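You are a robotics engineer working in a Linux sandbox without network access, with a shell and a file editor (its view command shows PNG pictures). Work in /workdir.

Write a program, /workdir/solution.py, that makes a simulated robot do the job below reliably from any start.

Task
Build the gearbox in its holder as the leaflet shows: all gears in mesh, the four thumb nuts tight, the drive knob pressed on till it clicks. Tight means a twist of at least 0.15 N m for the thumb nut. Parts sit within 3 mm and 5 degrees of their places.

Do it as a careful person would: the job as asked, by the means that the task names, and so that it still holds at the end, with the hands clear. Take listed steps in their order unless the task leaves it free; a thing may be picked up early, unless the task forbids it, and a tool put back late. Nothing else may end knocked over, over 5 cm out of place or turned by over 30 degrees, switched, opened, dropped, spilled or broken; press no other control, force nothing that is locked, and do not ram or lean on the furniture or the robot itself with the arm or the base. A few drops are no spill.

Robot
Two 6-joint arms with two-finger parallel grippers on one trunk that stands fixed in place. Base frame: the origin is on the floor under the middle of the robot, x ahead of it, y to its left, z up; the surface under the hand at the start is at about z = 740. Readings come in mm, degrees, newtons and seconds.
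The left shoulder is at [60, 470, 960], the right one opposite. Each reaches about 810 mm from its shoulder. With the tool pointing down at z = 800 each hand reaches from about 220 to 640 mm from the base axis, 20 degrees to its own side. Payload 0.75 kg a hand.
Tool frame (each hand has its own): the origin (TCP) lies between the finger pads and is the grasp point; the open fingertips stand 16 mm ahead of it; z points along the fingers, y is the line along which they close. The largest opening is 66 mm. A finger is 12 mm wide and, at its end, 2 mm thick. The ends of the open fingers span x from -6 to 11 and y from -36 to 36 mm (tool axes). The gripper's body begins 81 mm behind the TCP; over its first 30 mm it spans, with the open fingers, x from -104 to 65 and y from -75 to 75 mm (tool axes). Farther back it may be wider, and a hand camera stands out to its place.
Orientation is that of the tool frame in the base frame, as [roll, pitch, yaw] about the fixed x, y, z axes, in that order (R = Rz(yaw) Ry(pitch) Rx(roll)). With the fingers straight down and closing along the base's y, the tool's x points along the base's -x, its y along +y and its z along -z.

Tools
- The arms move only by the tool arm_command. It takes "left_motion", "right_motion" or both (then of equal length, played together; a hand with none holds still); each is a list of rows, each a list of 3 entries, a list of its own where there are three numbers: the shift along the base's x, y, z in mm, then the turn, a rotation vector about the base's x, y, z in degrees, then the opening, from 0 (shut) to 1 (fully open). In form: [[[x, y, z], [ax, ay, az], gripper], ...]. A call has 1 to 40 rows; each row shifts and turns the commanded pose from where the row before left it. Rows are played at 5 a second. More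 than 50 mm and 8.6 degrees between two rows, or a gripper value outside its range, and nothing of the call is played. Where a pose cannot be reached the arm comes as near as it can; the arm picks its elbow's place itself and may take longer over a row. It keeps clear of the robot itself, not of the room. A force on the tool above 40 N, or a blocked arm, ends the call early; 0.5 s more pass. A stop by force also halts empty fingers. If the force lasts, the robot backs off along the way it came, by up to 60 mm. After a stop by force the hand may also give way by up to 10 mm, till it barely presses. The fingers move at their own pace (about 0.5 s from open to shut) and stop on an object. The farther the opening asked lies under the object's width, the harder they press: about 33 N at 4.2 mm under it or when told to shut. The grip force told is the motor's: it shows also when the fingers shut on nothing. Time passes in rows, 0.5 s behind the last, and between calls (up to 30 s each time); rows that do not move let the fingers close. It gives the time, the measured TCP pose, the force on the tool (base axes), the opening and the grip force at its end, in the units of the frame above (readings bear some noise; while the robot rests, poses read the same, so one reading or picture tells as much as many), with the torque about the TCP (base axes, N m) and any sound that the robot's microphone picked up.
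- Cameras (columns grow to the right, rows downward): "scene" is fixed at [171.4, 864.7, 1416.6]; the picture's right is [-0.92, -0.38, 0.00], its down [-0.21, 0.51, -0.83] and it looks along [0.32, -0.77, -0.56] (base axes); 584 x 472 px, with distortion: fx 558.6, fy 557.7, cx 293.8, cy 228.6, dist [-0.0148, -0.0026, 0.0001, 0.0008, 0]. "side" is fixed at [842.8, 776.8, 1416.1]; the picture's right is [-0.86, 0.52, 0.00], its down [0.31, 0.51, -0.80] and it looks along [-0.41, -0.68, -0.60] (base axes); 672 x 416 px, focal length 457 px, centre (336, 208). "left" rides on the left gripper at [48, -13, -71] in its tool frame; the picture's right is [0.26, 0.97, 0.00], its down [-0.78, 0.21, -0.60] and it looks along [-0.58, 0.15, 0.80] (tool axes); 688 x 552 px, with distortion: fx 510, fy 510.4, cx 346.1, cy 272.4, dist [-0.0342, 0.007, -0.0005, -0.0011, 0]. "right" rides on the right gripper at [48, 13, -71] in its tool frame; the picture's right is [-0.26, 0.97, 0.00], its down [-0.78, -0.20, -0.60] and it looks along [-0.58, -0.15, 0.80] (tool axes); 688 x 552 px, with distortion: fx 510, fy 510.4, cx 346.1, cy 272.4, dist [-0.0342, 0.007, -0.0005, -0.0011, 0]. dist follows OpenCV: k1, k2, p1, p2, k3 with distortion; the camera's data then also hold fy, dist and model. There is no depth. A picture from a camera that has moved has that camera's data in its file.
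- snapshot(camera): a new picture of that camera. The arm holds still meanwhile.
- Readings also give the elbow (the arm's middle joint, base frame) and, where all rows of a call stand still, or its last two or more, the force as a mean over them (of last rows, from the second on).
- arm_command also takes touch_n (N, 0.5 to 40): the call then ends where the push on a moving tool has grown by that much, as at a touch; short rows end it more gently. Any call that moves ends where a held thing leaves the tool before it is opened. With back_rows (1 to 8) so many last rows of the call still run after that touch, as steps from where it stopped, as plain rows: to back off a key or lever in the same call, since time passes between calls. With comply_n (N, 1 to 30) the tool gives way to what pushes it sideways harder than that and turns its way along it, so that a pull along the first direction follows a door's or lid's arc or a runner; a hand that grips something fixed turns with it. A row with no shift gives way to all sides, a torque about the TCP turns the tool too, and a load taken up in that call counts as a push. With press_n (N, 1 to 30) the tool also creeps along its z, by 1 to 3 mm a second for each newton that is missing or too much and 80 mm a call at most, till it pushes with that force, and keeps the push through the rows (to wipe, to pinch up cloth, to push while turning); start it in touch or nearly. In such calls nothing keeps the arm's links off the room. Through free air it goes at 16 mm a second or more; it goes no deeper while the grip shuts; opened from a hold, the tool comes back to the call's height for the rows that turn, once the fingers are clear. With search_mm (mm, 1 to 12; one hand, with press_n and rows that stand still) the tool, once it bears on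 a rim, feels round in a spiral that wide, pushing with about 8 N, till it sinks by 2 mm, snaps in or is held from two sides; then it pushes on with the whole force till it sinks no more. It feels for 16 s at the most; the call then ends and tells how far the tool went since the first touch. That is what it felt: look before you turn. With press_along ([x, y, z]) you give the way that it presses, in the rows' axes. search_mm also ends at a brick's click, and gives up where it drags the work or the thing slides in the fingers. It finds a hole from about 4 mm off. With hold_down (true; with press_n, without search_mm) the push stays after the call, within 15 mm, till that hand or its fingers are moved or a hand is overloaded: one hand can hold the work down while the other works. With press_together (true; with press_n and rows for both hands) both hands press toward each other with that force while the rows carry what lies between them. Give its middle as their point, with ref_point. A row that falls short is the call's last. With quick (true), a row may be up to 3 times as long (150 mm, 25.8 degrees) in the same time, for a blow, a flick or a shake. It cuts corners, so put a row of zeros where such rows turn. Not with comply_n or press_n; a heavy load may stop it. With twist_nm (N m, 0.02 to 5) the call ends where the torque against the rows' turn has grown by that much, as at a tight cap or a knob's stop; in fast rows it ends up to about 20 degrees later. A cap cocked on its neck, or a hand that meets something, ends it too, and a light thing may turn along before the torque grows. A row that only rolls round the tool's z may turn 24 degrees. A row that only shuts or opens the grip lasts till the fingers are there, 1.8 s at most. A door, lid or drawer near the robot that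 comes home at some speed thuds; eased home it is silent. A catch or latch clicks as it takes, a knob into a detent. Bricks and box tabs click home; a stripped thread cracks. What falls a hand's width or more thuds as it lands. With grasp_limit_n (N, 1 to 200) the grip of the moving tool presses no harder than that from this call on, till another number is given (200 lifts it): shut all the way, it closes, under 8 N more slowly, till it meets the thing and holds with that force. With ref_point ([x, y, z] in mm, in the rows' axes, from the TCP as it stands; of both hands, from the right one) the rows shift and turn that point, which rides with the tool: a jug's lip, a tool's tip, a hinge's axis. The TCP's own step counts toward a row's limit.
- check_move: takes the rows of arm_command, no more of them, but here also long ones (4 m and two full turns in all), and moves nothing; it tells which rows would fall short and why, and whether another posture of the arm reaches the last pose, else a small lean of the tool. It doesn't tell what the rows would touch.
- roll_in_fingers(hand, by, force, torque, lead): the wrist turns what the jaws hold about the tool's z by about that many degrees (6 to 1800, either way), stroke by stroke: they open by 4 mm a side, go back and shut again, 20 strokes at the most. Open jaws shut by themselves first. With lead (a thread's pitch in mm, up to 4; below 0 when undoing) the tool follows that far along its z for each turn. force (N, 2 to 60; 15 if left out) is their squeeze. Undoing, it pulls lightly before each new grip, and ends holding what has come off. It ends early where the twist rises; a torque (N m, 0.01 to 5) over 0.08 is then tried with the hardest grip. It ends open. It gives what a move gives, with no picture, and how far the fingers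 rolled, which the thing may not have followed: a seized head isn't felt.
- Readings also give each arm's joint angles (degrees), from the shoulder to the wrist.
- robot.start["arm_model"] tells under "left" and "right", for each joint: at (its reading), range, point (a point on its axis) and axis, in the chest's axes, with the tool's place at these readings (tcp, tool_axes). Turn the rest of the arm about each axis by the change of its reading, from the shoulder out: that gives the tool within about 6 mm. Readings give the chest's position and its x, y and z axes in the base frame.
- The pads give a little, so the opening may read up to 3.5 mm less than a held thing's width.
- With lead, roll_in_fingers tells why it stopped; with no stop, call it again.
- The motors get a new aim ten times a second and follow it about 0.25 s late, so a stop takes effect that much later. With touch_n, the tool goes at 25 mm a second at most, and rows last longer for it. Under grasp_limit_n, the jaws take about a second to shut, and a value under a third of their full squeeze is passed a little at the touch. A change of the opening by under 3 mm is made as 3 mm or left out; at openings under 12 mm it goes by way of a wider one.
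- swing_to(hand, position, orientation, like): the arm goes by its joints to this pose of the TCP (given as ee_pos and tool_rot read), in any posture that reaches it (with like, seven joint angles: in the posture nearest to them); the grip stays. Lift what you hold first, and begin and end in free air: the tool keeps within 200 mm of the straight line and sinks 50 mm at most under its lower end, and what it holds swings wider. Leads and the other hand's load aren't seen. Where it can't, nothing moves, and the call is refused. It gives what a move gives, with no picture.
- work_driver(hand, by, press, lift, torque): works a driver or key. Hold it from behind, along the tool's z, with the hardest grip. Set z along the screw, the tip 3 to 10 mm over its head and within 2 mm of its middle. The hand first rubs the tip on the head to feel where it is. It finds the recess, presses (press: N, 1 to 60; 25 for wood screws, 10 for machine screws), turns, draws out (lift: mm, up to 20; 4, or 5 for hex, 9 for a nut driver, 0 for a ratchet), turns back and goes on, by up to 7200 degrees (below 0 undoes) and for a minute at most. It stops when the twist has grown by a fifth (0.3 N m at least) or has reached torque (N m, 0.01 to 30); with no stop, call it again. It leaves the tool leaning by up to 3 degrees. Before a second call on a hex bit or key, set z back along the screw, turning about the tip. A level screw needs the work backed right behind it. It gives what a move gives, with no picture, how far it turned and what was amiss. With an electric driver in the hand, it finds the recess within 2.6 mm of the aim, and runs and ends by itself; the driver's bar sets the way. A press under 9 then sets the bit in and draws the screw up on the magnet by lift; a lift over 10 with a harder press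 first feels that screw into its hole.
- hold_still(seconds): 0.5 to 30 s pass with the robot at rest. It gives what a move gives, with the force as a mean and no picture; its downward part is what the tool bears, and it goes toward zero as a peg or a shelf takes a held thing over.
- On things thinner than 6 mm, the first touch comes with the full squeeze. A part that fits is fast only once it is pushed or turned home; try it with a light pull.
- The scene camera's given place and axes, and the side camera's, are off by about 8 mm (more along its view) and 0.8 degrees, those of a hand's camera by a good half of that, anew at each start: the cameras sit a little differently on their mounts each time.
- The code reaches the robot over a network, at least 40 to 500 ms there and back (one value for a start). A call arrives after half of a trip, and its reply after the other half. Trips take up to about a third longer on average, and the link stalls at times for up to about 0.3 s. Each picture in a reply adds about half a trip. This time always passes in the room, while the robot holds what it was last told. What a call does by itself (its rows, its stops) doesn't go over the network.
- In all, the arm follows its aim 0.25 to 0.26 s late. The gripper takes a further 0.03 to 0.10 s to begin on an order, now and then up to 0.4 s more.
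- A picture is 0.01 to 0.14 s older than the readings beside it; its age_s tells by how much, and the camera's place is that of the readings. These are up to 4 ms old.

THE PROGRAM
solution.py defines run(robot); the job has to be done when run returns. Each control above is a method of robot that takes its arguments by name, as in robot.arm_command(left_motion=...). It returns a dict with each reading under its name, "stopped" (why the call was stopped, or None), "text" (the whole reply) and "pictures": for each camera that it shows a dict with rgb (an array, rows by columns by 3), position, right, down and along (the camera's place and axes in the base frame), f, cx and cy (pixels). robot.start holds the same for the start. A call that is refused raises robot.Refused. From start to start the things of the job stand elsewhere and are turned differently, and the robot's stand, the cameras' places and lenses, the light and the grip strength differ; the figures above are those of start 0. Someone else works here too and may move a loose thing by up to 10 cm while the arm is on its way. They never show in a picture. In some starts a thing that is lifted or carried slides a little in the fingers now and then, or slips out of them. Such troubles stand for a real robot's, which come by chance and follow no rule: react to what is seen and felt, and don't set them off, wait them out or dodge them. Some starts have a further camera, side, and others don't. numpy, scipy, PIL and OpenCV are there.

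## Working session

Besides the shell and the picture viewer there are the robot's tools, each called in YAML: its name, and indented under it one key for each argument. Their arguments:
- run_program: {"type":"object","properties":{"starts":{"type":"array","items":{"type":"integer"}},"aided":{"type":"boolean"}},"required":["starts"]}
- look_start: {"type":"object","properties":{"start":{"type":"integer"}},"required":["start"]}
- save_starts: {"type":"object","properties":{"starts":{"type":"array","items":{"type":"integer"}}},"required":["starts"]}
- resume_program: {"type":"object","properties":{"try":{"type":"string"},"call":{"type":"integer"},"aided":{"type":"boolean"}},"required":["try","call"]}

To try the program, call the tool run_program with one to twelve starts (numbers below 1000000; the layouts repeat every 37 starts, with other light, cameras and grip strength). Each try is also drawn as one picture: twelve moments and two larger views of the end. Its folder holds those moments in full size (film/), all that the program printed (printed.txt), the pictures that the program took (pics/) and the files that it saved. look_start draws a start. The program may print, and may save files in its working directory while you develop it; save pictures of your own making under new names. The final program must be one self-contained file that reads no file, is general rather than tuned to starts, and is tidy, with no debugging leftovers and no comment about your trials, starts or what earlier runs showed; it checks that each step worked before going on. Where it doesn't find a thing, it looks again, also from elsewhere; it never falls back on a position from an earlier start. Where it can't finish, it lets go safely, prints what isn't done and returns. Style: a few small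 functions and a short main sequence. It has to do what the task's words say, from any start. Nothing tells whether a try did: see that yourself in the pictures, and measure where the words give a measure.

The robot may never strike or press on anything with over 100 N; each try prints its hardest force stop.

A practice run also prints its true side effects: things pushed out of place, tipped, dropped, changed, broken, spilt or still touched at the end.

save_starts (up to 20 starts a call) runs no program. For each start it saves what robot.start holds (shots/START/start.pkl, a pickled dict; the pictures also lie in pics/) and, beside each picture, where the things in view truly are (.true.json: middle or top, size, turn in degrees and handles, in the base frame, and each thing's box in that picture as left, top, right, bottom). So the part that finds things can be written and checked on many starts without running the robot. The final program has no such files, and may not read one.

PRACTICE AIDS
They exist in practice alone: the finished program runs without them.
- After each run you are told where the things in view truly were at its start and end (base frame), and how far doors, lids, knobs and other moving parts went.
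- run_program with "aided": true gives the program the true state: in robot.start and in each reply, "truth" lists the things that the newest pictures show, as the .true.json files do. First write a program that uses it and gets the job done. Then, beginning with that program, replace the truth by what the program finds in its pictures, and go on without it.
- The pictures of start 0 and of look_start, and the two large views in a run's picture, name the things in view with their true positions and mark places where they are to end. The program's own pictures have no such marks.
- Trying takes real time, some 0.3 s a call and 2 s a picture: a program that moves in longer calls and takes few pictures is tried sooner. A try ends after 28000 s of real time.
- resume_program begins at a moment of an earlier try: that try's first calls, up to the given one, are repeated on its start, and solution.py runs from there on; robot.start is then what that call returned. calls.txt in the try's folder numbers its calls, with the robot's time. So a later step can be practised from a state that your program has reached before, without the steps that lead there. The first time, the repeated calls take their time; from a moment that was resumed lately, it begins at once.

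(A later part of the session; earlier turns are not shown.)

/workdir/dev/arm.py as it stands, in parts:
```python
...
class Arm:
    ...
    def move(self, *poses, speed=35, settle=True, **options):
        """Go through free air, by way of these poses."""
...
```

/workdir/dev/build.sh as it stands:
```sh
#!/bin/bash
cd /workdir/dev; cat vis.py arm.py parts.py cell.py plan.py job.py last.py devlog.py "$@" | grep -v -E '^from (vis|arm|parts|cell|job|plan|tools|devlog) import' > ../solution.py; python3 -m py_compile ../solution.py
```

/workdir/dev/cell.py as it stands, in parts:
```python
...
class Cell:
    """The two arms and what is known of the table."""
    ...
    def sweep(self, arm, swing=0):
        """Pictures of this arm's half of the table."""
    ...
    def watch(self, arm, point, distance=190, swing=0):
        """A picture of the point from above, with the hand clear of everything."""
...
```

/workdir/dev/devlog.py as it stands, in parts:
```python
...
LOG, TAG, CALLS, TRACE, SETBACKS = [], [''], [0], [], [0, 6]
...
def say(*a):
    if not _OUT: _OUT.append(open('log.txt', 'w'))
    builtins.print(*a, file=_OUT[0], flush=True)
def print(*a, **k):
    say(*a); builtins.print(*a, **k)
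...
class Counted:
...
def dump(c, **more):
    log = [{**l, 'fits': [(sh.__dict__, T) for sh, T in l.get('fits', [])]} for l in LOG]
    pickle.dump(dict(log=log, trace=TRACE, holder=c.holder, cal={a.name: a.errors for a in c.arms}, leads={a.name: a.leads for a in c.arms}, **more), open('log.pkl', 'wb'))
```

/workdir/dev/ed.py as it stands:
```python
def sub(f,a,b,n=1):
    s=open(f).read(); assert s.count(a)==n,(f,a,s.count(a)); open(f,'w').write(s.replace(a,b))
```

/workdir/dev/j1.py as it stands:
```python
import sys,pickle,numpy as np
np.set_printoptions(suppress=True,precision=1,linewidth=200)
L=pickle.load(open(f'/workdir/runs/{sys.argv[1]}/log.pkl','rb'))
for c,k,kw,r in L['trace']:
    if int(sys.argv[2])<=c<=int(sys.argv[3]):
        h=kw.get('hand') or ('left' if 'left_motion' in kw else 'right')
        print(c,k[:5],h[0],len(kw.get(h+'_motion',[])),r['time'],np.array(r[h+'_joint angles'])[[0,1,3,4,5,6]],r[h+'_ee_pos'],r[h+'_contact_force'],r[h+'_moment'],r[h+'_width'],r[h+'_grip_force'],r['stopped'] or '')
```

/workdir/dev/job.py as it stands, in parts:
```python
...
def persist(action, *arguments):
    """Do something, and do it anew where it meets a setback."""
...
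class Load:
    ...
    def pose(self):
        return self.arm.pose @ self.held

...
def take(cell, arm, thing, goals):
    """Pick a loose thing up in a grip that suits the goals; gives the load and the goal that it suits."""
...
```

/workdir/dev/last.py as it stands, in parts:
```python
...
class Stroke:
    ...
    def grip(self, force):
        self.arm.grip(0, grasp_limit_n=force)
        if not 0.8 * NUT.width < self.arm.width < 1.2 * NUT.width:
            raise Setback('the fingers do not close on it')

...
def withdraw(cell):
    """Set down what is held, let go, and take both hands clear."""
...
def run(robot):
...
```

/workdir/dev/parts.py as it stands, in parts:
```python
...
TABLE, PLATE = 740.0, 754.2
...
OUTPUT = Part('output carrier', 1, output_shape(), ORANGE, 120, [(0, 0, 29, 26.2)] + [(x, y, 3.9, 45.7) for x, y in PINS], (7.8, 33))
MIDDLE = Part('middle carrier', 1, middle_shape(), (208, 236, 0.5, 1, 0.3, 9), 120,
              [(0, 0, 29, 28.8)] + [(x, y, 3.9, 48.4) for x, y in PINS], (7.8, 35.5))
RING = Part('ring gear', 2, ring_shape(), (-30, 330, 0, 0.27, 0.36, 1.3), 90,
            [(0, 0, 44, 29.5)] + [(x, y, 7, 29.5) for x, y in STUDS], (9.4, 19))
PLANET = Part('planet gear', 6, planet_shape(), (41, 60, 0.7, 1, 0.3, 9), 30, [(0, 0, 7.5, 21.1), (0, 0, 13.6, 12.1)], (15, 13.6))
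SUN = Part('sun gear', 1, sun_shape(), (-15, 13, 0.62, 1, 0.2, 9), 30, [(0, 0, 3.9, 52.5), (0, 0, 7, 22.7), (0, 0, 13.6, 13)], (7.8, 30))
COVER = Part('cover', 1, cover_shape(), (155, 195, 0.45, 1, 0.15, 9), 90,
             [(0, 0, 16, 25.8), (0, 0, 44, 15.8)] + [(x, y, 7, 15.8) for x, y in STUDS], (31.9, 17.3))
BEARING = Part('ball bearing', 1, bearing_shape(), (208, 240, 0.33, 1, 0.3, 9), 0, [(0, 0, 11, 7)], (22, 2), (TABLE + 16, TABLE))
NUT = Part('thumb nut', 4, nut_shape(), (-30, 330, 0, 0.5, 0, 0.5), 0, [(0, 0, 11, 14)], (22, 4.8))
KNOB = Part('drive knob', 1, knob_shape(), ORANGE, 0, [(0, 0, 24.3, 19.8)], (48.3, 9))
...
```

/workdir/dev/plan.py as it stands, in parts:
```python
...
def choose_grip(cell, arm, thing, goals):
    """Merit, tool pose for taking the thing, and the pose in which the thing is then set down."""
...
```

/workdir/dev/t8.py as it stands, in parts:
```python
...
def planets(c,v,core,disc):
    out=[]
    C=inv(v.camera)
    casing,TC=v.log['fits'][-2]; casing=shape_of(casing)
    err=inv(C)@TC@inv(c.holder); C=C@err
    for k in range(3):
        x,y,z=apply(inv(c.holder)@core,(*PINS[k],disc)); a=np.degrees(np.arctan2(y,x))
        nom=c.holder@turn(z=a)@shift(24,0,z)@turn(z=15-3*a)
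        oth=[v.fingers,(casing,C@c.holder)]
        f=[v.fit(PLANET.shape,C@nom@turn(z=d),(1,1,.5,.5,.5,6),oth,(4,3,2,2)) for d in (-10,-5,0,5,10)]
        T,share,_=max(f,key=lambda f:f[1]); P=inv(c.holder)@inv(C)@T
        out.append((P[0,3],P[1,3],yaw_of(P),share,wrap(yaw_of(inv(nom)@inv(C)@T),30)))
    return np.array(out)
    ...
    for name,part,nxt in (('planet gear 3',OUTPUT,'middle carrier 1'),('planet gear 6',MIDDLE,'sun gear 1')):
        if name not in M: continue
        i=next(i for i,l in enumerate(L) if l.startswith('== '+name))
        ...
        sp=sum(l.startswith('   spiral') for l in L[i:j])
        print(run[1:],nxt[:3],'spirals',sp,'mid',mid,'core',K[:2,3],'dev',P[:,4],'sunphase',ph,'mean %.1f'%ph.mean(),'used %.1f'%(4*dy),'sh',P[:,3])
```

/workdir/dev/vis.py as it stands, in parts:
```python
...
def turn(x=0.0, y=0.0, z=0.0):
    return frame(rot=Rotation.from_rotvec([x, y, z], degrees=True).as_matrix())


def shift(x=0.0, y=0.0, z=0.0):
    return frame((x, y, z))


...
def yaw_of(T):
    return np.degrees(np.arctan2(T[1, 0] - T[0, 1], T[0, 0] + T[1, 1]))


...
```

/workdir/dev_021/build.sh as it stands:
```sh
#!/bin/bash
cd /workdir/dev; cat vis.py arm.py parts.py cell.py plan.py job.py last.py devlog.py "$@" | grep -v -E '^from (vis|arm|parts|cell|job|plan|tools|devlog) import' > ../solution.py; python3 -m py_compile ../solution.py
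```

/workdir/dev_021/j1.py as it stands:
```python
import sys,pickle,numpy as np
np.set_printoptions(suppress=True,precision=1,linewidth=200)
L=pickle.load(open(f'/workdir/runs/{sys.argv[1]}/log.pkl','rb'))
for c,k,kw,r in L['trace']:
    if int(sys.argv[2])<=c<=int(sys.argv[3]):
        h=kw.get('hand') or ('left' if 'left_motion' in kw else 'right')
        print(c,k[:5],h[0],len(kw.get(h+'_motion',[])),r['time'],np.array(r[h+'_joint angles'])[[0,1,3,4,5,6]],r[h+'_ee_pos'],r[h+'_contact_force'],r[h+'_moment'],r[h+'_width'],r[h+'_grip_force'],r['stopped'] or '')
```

```bash
cd /workdir/dev; python3 - <<'E'
from ed import sub
sub('t8.py',"oth=[v.fingers,(casing,C@c.holder)]","oth=[v.fingers,(RING.shape,C@c.holder@shift(z=30*(disc>28)))]")
sub('t8.py',"if name not in M: continue","if name not in M or nxt not in M and run[-2:] not in ('26','17'): continue")
sub('t8.py',"'sh',P[:,3])","'sh %.2f'%P[:,3].min())")
sub('t8.py',"'dev',P[:,4],'sunphase',ph,","'dev',P[:,4].round(),'ph',ph.round(),")
E
python3 t8.py 2>&1 | sort -k2,2 -s
```

```text
24_start0 mid spirals 0 mid [ 0.1  -0.03] core [0.17 0.01] dev [ 1.  1. -1.] ph [-2. -1.  2.] mean -0.3 used -0.8 sh 0.75
24_start1 mid spirals 1 mid [-0.66  0.06] core [-0.81 -0.  ] dev [ 0.  0. -3.] ph [ 4. -4.  3.] mean 1.4 used -0.8 sh 0.69
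24_start10 mid spirals 1 mid [ 0.21 -0.28] core [ 0.06 -0.37] dev [-2.  1.  2.] ph [ 3. -3. -1.] mean -0.2 used 0.2 sh 0.83
24_start11 mid spirals 0 mid [ 0.23 -0.07] core [ 0.35 -0.06] dev [-1.  2. -0.] ph [-0. -2.  1.] mean -0.3 used 0.0 sh 0.82
24_start13 mid spirals 0 mid [-0.39  0.47] core [-0.21  0.4 ] dev [-0.  0. -2.] ph [ 1. -2.  2.] mean 0.4 used -0.4 sh 0.81
24_start16 mid spirals 1 mid [-0.16 -0.2 ] core [-0.04 -0.27] dev [-2.  1.  0.] ph [ 2. -0. -2.] mean 0.1 used 0.4 sh 0.82
24_start17 mid spirals 6 mid [-0.15 -0.21] core [-0.36 -0.15] dev [ 0. -1. -1.] ph [-2.  0.  2.] mean 0.3 used -0.3 sh 0.78
24_start3 mid spirals 0 mid [ 0.24 -0.14] core [ 0.15 -0.19] dev [ 0. -0.  1.] ph [ 1. -1. -1.] mean -0.2 used -0.2 sh 0.79
24_start31 mid spirals 1 mid [0.24 0.01] core [0.35 0.05] dev [-0.  2.  1.] ph [-1. -2.  1.] mean -0.8 used 1.1 sh 0.81
24_start8 mid spirals 1 mid [-0.22 -0.24] core [-0.36 -0.22] dev [ 0. -0. -0.] ph [-2. -0.  2.] mean 0.1 used -0.6 sh 0.81
24_start9 mid spirals 0 mid [-0.06 -0.26] core [-0.21 -0.25] dev [-3.  0. -1.] ph [ 6. -1. -0.] mean 1.6 used 1.6 sh 0.73
25_start19 mid spirals 0 mid [-0.52  0.15] core [-0.75  0.16] dev [ 1. -0.  1.] ph [ 2. -3. -1.] mean -1.0 used -1.2 sh 0.78
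25_start20 mid spirals 1 mid [ 0.08 -0.24] core [ 0.2  -0.21] dev [ 1. -0.  0.] ph [-1. -1.  1.] mean -0.3 used 0.0 sh 0.67
25_start22 mid spirals 1 mid [0.07 0.23] core [-0.05  0.28] dev [-3.  2.  0.] ph [ 4. -1. -1.] mean 0.6 used 0.2 sh 0.73
25_start23 mid spirals 1 mid [0.26 0.  ] core [0.02 0.03] dev [0. 1. 0.] ph [ 0. -1. -1.] mean -0.5 used 0.3 sh 0.76
25_start25 mid spirals 1 mid [0.02 0.1 ] core [0.25 0.07] dev [-4.  2.  0.] ph [ 4. -2.  2.] mean 1.2 used 1.3 sh 0.84
25_start26 mid spirals 1 mid [ 0.15 -0.23] core [ 0.04 -0.3 ] dev [-0. -0.  2.] ph [ 1. -1. -2.] mean -0.6 used 0.3 sh 0.76
25_start29 mid spirals 1 mid [0.18 0.09] core [-0.01  0.19] dev [-1.  1.  0.] ph [ 1. -3.  0.] mean -0.6 used -1.6 sh 0.77
25_start30 mid spirals 0 mid [0.27 0.08] core [0.48 0.14] dev [-0.  0. -1.] ph [ 3. -2.  1.] mean 0.6 used -0.8 sh 0.77
25_start32 mid spirals 0 mid [-0.01 -0.16] core [-0.15 -0.07] dev [0. 1. 1.] ph [ 0. -2.  0.] mean -0.5 used 0.5 sh 0.81
25_start33 mid spirals 1 mid [0.31 0.09] core [0.4  0.19] dev [0. 0. 1.] ph [-1. -2.  2.] mean -0.3 used -0.5 sh 0.76
25_start34 mid spirals 1 mid [0.47 0.03] core [0.62 0.01] dev [-0. -0. -2.] ph [ 4. -2.  1.] mean 1.1 used 1.0 sh 0.72
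24_start0 sun spirals 11 mid [0.95 0.11] core [1.21 0.2 ] dev [ 2. -0. -4.] ph [ 3. -5.  4.] mean 0.8 used 0.4 sh 0.85
24_start1 sun spirals 11 mid [-0.72 -0.46] core [-0.94 -0.51] dev [ 1. -1. -3.] ph [ 4. -3.  1.] mean 0.8 used -0.0 sh 0.78
24_start10 sun spirals 0 mid [ 0.11 -0.54] core [-0.09 -0.51] dev [-0. -0.  1.] ph [ 1. -3.  1.] mean -0.3 used 1.2 sh 0.81
24_start11 sun spirals 0 mid [0.1  0.71] core [0.32 0.8 ] dev [-0.  1.  4.] ph [ 1. -5. -0.] mean -1.3 used -0.4 sh 0.83
24_start13 sun spirals 0 mid [ 0.78 -0.16] core [ 1.12 -0.25] dev [ 1. -3. -3.] ph [ 3. -3.  3.] mean 1.0 used 0.3 sh 0.82
24_start16 sun spirals 4 mid [ 0.4  -0.19] core [ 0.68 -0.3 ] dev [ 2. -0.  0.] ph [-1. -4.  2.] mean -0.7 used 1.2 sh 0.78
24_start3 sun spirals 2 mid [ 0.28 -0.37] core [ 0.08 -0.29] dev [-1. -0.  2.] ph [ 3. -2. -1.] mean 0.0 used 1.1 sh 0.77
24_start31 sun spirals 1 mid [ 0.34 -0.1 ] core [ 0.55 -0.19] dev [-0. -2.  2.] ph [ 3. -2. -1.] mean -0.1 used -2.8 sh 0.81
24_start8 sun spirals 1 mid [-0.29 -0.48] core [-0.43 -0.41] dev [-2.  1. -0.] ph [ 1. -3.  4.] mean 0.8 used 1.8 sh 0.80
24_start9 sun spirals 2 mid [-0.72  0.01] core [-0.86 -0.06] dev [ 2. -1. -3.] ph [ 2. -2.  2.] mean 0.9 used -0.7 sh 0.79
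25_start19 sun spirals 2 mid [-0.04  0.07] core [-0.18  0.06] dev [-3.  1.  1.] ph [ 3. -1.  0.] mean 0.6 used -0.2 sh 0.82
25_start20 sun spirals 2 mid [ 0.1  -0.26] core [ 0.21 -0.36] dev [-3.  0.  1.] ph [ 3.  1. -2.] mean 0.6 used 2.2 sh 0.82
25_start22 sun spirals 4 mid [-0.09  0.27] core [-0.27  0.31] dev [-1.  1.  1.] ph [-1.  0. -1.] mean -0.5 used 0.8 sh 0.80
25_start23 sun spirals 1 mid [-0.37  0.05] core [-0.65  0.09] dev [ 1. -2.  2.] ph [ 1. -1. -2.] mean -0.4 used 1.5 sh 0.80
25_start25 sun spirals 1 mid [-0.16  0.39] core [-0.02  0.35] dev [-2.  1.  2.] ph [ 3. -3. -1.] mean -0.1 used 1.2 sh 0.86
25_start26 sun spirals 18 mid [-0.27 -0.21] core [-0.44 -0.27] dev [-1. -0.  2.] ph [-0. -2.  1.] mean -0.2 used -6.3 sh 0.82
25_start29 sun spirals 1 mid [ 0.5  -0.92] core [ 0.32 -0.91] dev [-1.  0. -0.] ph [ 5. -5.  2.] mean 0.5 used 0.0 sh 0.80
25_start30 sun spirals 1 mid [0.82 0.21] core [1.11 0.34] dev [ 2. -1. -3.] ph [ 4. -3.  1.] mean 0.6 used 0.8 sh 0.80
25_start32 sun spirals 1 mid [-0.86  0.08] core [-1.1   0.05] dev [ 2. -2.  2.] ph [ 2. -3. -2.] mean -0.9 used -0.2 sh 0.78
25_start33 sun spirals 17 mid [0.24 0.5 ] core [0.51 0.32] dev [-1.  1.  2.] ph [-0. -3.  1.] mean -0.6 used 2.8 sh 0.81
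25_start34 sun spirals 2 mid [-0.17  0.62] core [0.1 0.6] dev [-1.  1.  3.] ph [ 2. -4. -1.] mean -0.9 used 0.1 sh 0.82
```

```bash
cd /workdir; awk '/^== planet gear 6/,/^== sun gear/' runs/025_start33/log.txt | grep -v -E '^   move|casing|\[pic' | cut -c1-120 | sed -n '1,200p' | grep -v '^   line'; cat dev/t3.py | head -5
```

```text
== planet gear 6: call 435 t 941 cpu 89 real 1502
  see sun gear [-1.45 -1.08  0.14 -0.01  0.04  0.28] share 0.84 seen 1.00
  grip right merit -8.2 lean 30 swing 15 [601.64 -64.79 740.13]
  at pick [ 1.57  0.98  1.46 -0.22  0.08  0.06] F 2.2
  in hand [ 0.39  0.22 -1.1   0.19  0.29  0.25] share 0.77 7 width 6.7
  in hand [-0.04  0.03  0.01  0.26  0.1  -0.05] share 0.72 15 width 6.7
  core [ 0.15  0.51 -0.14 -0.04  0.03  0.7 ] [ 0.18  0.74 18.46 -0.04  0.01 55.05] share 1.00 24
   sink 5.5 [ 0.1   0.79 23.03  0.25 -0.1   0.18] F 1.7 
   sink 4.5 [-1.62  1.11 16.4   0.33  0.6   0.17] F 0.2 
   sink 5.1 [ 0.2   0.18 12.11 -0.1   0.35  0.69] F 1.2 
   sink 4.0 [ 0.92  1.08 11.18  0.02  0.37  0.86] F 3.8 
   spiral 1.6 [ 1.79 -0.66 11.25  0.36  0.48  0.3 ] F 3.9
   spiral 2.2 [ 1.26 -0.75 11.31  0.48  0.87  0.32] F 4.2
   spiral 2.8 [ 2.07  0.03 11.52  0.61  0.93  0.11] F 3.0
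  stuck at 12.1
  in hand [ 0.07 -0.02 -0.04  0.08 -0.48  0.99] share 0.76 7 width 6.7
  core [ 0. -0.  0.  0.  0.  0.] [ 0.18  0.74 18.6   0.    0.   55.05] share 0.00 11
   sink 6.8 [-0.15  0.28 20.24  0.14  0.1  -0.02] F 1.1 
   sink 3.1 [-0.59 -0.31 17.04 -0.05  0.33  0.  ] F 1.4 
   sink 5.8 [ 0.74  0.51 12.56 -0.03  0.3  -0.35] F 2.0 
   sink 4.5 [ 0.58  0.65 11.45  0.05  0.37 -0.29] F 3.1 
   spiral 1.6 [ 1.46 -0.18 11.34 -0.12  0.3  -0.01] F 4.8
   spiral 2.2 [ 1.89 -0.38 11.12 -0.15  0.38  0.16] F 3.6
   spiral 2.8 [ 1.64 -0.77 10.89  0.04  0.61  0.15] F 6.5
  stuck at 11.3
  in hand [-0.1   0.05  0.23  0.23 -2.72  2.75] share 0.72 15 width 6.5
  core [-0.28 -0.52 -0.08  0.02 -0.01  0.23] [ 0.45  0.22 18.52  0.02  0.   55.28] share 0.81 16
   sink 5.5 [ 0.66  0.56 21.37  0.33 -0.19  0.11] F 1.9 
   sink 4.3 [ 0.87  1.18 17.45  0.45 -0.05  0.19] F 1.0 
   sink 4.8 [ 0.14  0.82 12.21  0.28  0.16  1.  ] F 1.0 
   sink 4.1 [ 0.55  0.73 11.5   0.34  0.14  1.01] F 3.6 
   spiral 1.6 [ 0.82 -0.03 11.3   0.75  0.27  0.17] F 3.7
   spiral 2.2 [ 1.56 -1.07 10.91  0.66  0.25  0.1 ] F 3.3
   spiral 2.8 [ 1.18 -2.26 11.    0.75  0.5  -0.13] F 4.9
  stuck at 11.7
  in hand [ 0.05 -0.06  0.23 -0.73 -1.51  1.44] share 0.72 7 width 6.5
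  core [-0.39 -0.37 -0.39  0.   -0.01  0.06] [ 0.53 -0.31 18.21  0.   -0.   55.34] share 0.00 11
   sink 5.3 [-0.06  0.52 21.1   0.32 -0.06  0.04] F 1.9 
   sink 4.0 [-0.32  1.14 17.17  0.43  0.17  0.04] F 1.3 
   sink 5.7 [ 1.72  1.12 12.15  0.32 -0.16  0.49] F 2.6 
   sink 4.1 [ 2.49  1.26 11.36  0.35 -0.32  0.48] F 6.2 
   spiral 1.6 [ 1.55 -0.15 11.37  0.48  0.1  -0.38] F 4.3
   spiral 2.2 [ 1.73 -0.21 11.47  0.15  0.14  0.3 ] F 5.4
   spiral 2.8 [ 2.19 -0.58 11.47  0.06  0.26  0.3 ] F 5.2
  stuck at 12.0
  in hand [-0.03 -0.04 -0.01 -0.09  0.26  0.97] share 0.75 7 width 6.5
  core [-0.31 -0.17 -0.13 -0.   -0.01 -1.52] [ 0.41 -0.13 18.47  0.   -0.01 53.76] share 0.86 37
   sink 7.0 [ 1.94  0.36 21.51  0.13 -0.51  0.03] F 2.6 
   sink 4.4 [ 2.26  0.37 18.6   0.17 -0.56  0.04] F 2.4 
   sink 2.5 [ 1.28  0.2  15.08  0.12 -0.2   0.05] F 2.4 
   sink 2.5 [ 1.5   0.1  12.18  0.07 -0.13  0.04] F 1.3 
   sink 4.1 [ 1.92  0.13 11.88  0.08 -0.2   0.04] F 3.8 
   spiral 1.6 [ 1.25  0.03 11.77  0.14  0.11 -0.13] F 4.5
   spiral 2.2 [ 0.95 -0.74 11.66 -0.09  0.34  0.13] F 3.7
   spiral 2.8 [ 1.6  -0.88 11.64  0.03  0.36  0.08] F 4.2
  stuck at 11.8
sun gear: it does not go in
== setback 3: call 514 t 1151 cpu 98 real 2114
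   sink 4.5 [ 1.09 -0.17  6.87  0.04 -0.15  0.03] F 3.2 g
   sink 4.5 [ 1.4   0.07  2.86  0.07 -0.17  0.03] F 2.5 g
   sink 3.4 [ 1.07  0.06  0.15  0.06 -0.14  0.08] F 2.4 g
  see sun gear [ 1.14  0.09  0.2   0.02  0.   -0.45] share 0.84 seen 1.00
  grip right merit -5.3 lean 15 swing -2 [369.73   1.38 740.2 ]
  at pick [-1.43 -0.52 -0.78  0.04 -0.28 -0.21] F 3.5
  in hand [ 0.19  0.25 -0.8   0.26  0.1  -0.04] share 0.78 7 width 6.7
  in hand [-0.07  0.01  0.07 -0.17  0.02 -0.01] share 0.81 7 width 6.7
  core [ 0.23 -0.16 -0.07 -0.01  0.04 -0.42] [ 0.68 -0.04 18.53 -0.03  0.03 53.34] share 0.80 79
   sink 3.0 [ 1.7   0.64 22.52  0.28 -0.69  0.16] F 2.1 
   sink 4.5 [ 1.16  0.86 18.42  0.32 -0.4   0.21] F 2.9 
   sink 2.5 [ 1.35  0.83 16.71  0.31 -0.37  0.21] F 2.7 
   sink 7.8 [-1.06  0.74 11.62  0.03  0.17  1.09] F 2.1 
   sink 3.5 [-0.28  0.71 11.42  0.06  0.04  1.08] F 3.4 
   spiral 1.6 [ 0.8  -0.62 11.25  0.09 -0.   -0.13] F 5.5
   spiral 2.2 [-1.29 -0.19  5.3  -0.1   0.63 -0.01] F 0.7
  in hand [-0.14  0.02  0.17 -0.24 -0.33  0.1 ] share 0.81 7 width 6.7
   sink 4.0 [-0.48 -0.42  0.06 -0.18  0.01  0.  ] F 2.1 g
  see sun gear [ 0.25  0.21  1.31 -0.02  0.02 -0.11] share 0.84 seen 0.88
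  see sun gear [-0.36 -0.    0.58 -0.07 -0.2   0.01] share 0.83 seen 0.90
  core [-0.56  0.53  0.   -0.   -0.    0.  ] [ 0.08  0.86 47.4  -0.   -0.   33.28] share 0.84 51
== sun gear 1: call 553 t 1231 cpu 106 real 2291
import sys,re
def blocks(run):
    b=[]
    L=open(f'/workdir/runs/{run}/printed.txt').read().split('\n')
    for i,l in enumerate(L):
```

```bash
cd /workdir; sed -n '88,103p' runs/025_start23/log.txt | cut -c1-150; python3 dev/j1.py 025_start23 94 99 | cut -c1-170; for s in 33:168,182 34:165,180 29:103,116 29:597,612 20:196,205; do echo "--- $s"; sed -n "${s#*:}p" runs/025_start${s%:*}/log.txt | grep -v '^   move' | cut -c1-130; done
```

```text
   move [-0.14 -0.59  1.06  0.06 -0.18 -0.14] [ 1.  1. -1.  0. -1.  1.] [-3.19  1.08  0.22] F -1.0
  [pic 40 call 93 t 168]
  see planet gear [ 0.11  0.83  0.14  0.   -0.05  0.34] share 0.88 seen 1.00
  grip left merit -5.3 lean 15 swing 18 [579.29 149.25 740.16]
   move [ 0.13  0.05  0.36  0.36 -0.17 -0.26] [-0.  1.  1.  1. -1. -1.] [-1.12 -2.73 -2.15] F 2.7
   move [ 0.03  0.13  0.04  0.1  -0.13 -0.03] [ 0.  1.  0.  0. -1. -0.] [-0.34 -0.66 -1.42] F 2.3
   line [0.26 0.71] [ 0.01 -0.13  0.02] h 8.4 F 2.3
  at pick [-2.29 -0.77 -4.1   0.17 -0.48 -0.15] F 2.6
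  !! 98 ['stops so far: 1, the hardest at 40 N', 'stopped in row 2 (left hand): the force on the tool passed its limit at 40 N (the readings are from 
planet gear: the left arm stopped in row 2 (left hand): the force on the tool passed its limit at 40 N (the readings are from after the stop); the com
== setback 1: call 98 t 177 cpu 39 real 333
   move [ 0.12 -0.17 -0.29  0.03  0.01 -0.08] [-1.  0.  1. -1. -1.  1.] [ 1.77 -1.07  2.93] F 1.8
  [pic 41 call 102 t 182]
   move [-0.12  0.18 -0.5  -0.05  0.32 -0.08] [ 1.  1. -1.  0.  1.  1.] [0.72 1.04 0.76] F -1.4
  [pic 42 call 104 t 185]
  see planet gear [ 0.14  0.21  0.14  0.   -0.03 -0.07] share 0.84 seen 1.00
94 arm_c l 2 170.1 [32.6 45.5 52.4  4.4 81.   0.9] [520.8, 157.1, 888.1] [-1.4, 0.4, -4.5] [-0.07, -0.21, 0.01] 65.9 0.0 
95 arm_c l 10 172.7 [32.  54.  54.8 -1.1 55.9 20.4] [582.7, 146.7, 798.7] [1.2, 0.5, 2.7] [0.07, 0.25, 0.06] 29.0 0.0 
96 arm_c l 6 174.5 [31.9 55.3 55.4 -1.5 53.5 20.9] [584.5, 147.8, 783.2] [1.0, -1.9, 2.3] [0.05, 0.2, 0.03] 29.0 0.0 
97 arm_c l 5 176.0 [31.9 55.6 55.6 -1.6 53.2 21.1] [583.9, 148.6, 779.3] [1.8, -0.8, 2.6] [0.11, 0.21, 0.0] 29.0 0.1 
98 arm_c l 2 177.0 [32.1 55.4 55.8 -1.9 52.9 21.2] [584.1, 148.0, 780.6] [7.6, -4.3, 2.1] [0.19, 0.16, -0.03] 0.0 25.7 stopped in row 2 (left hand): the force on the tool
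99 swing l 0 177.8 [32.1 55.4 55.8 -1.9 53.  21.2] [583.9, 148.1, 780.7] [-1.3, 1.0, 0.1] [-0.04, 0.06, 0.02] 0.0 26.0 
--- 33:168,182
  [pic 49 call 159 t 355]
  see planet gear [-0.47 -0.4   0.08 -0.   -0.02 -0.11] share 0.84 seen 1.00
  grip right merit -10.3 lean 20 swing 13 [ 607.76 -377.36  739.98]
   line [ 0.44 -0.15] [ 0.03 -0.25 -0.26] h 7.1 F 3.4
  at pick [-0.37 -0.52 -0.59  0.08  0.02 -0.3 ] F 2.8
planet gear: the fingers do not close on it
== setback 1: call 164 t 365 cpu 42 real 541
  [pic 50 call 166 t 368]
  [pic 51 call 168 t 373]
  see planet gear [-0.18 -0.1   0.03  0.01 -0.03 -0.29] share 0.87 seen 1.00
  grip right merit -10.2 lean 20 swing -11 [ 637.79 -417.48  740.01]
--- 34:165,180
  [pic 49 call 156 t 318]
  see planet gear [-1.56 -0.4  -0.14  0.03 -0.04 -0.27] share 0.82 seen 1.00
  grip right merit -10.6 lean 15 swing 26 [ 455.4  -316.94  739.79]
   line [-0.58  0.48] [ 0.04 -0.11  0.18] h 7.5 F 2.9
  at pick [ 0.29 -0.3   0.38 -0.13  0.22  0.05] F 2.0
planet gear: the fingers do not close on it
== setback 1: call 161 t 328 cpu 46 real 492
  [pic 50 call 163 t 330]
  [pic 51 call 165 t 339]
  see planet gear [-0.67 -0.1   0.13  0.01 -0.01  0.37] share 0.82 seen 1.00
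  grip right merit -10.5 lean 15 swing 13 [ 504.88 -302.11  739.98]
--- 29:103,116
   sink 2.8 [ 1.6  -0.76  1.29 -0.2  -0.46 -0.17] F 2.7 g
   sink 2.5 [ 1.19 -0.29 -0.42 -0.04 -0.37 -0.23] F 4.8 g
  [pic 42 call 110 t 205]
  see output carrier [-0.2   0.28  0.93 -0.02 -0.02  0.1 ] share 0.94 seen 1.00
  grip left merit -8.1 lean 0 swing 25 [317.22 216.23 740.26]
   line [ 1.23 -0.26] [-0.09 -0.15 -0.2 ] h 7.2 F 3.0
  at pick [ 1.08  0.67 -0.01 -0.    0.14 -0.19] F 3.2
  [pic 43 call 116 t 216]
  in hand [-1.16  0.51 -9.22 -0.26 25.11 -7.48] share 0.71 15 width 6.7
output carrier: it lies badly in the fingers
--- 29:597,612
  [pic 98 call 499 t 837]
  see ball bearing [-0.17 -0.46 -0.07 -0.02 -0.01 -0.84] share 0.92 seen 1.00
  grip left merit -5.5 lean 0 swing 1 [320.54  -0.87 739.93]
   line [-0.09 -0.49] [-0.16 -0.15 -0.2 ] h 7.3 F 2.7
  at pick [ 0.05  0.5   1.28 -0.02  0.37 -0.11] F 2.1
ball bearing: the fingers do not close on it
== setback 2: call 504 t 845 cpu 120 real 1421
  [pic 99 call 506 t 847]
  [pic 100 call 508 t 850]
  see ball bearing [-0.08  0.06  0.22 -0.02 -0.   -0.01] share 0.92 seen 1.00
  grip left merit -5.5 lean 0 swing -4 [368.71  39.2  740.13]
--- 20:196,205
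  see planet gear [ 0.38 -0.21 -0.24 -0.01 -0.03  0.09] share 0.84 seen 1.00
  grip left merit -11.8 lean 25 swing -51 [268.02 180.36 739.78]
   line [ 0.69 -0.7 ] [-0.11 -0.17 -0.07] h 7.3 F 2.5
  at pick [ 1.14 -0.53 -0.15  0.06  0.03 -0.  ] F 2.3
  [pic 53 call 182 t 322]
  in hand [-0.21  0.58 -0.41 -0.54  0.62 -7.58] share 0.82 7 width 13.0
planet gear: it lies badly in the fingers
```

```bash
cd /workdir/dev; cat > exp19.py <<'E'


def run(robot):
    """let parts fall from a lift and look at how they lie"""
    robot = Counted(robot); cell = Cell(robot); rng = np.random.default_rng(int(abs(robot.start['left_ee_pos'][1] * 10))); notes = []
    try:
        persist(survey, cell)
        for part in (OUTPUT, MIDDLE, SUN, NUT, PLANET, KNOB, BEARING, NUT, PLANET, COVER, RING, PLANET):
            try:
                things = [t for t in cell.things if t.part is part and not hasattr(t, 'dropped')]
                if not things: continue
                thing = things[rng.integers(len(things))]; thing.dropped = True
                goals = [shift(*thing.pose[:2, 3], TABLE) @ turn(z=yaw_of(thing.pose))]
                merit, arm = max(((choose_grip(cell, arm, thing, goals)[0], arm) for arm in cell.arms), key=lambda p: p[0])
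                if merit < -25: continue
                load, goal = take(cell, arm, thing, goals)
                h = rng.choice([45, 100, 100]); lean = rng.uniform(0, 15)
                arm.move(shift(z=h - 30) @ arm.pose @ turn(y=lean), speed=25); cell.load = None
                point = np.r_[load.pose[:2, 3], TABLE + 10]
                with suppress(Setback): arm.grip(part.width + 3)
                thing.pose = goal; first = len(LOG)
                for distance, swing in ((330, 0), (240, -35), (240, 35)):
                    cell.watch(arm, point, distance, swing); LOG[-1]['tag'] = 'drop ' + part.name
                notes.append((part.name, first, point, h, lean))
                say('== drop', part.name, first, point, h, lean)
            except Setback as e:
                say('skipped', e)
                with suppress(Setback): persist(put_away, cell)
        for arm in cell.arms:
            n = len(LOG); cell.sweep(arm)
            for l in LOG[n:]: l['tag'] = 'sweep'
    except (Unfinished, Setback) as trouble:
        print(f'Not done: {trouble}.')
    finally:
        dump(cell, notes=notes)
    withdraw(cell)
E
./build.sh exp19.py
```

```text
(no output)
```

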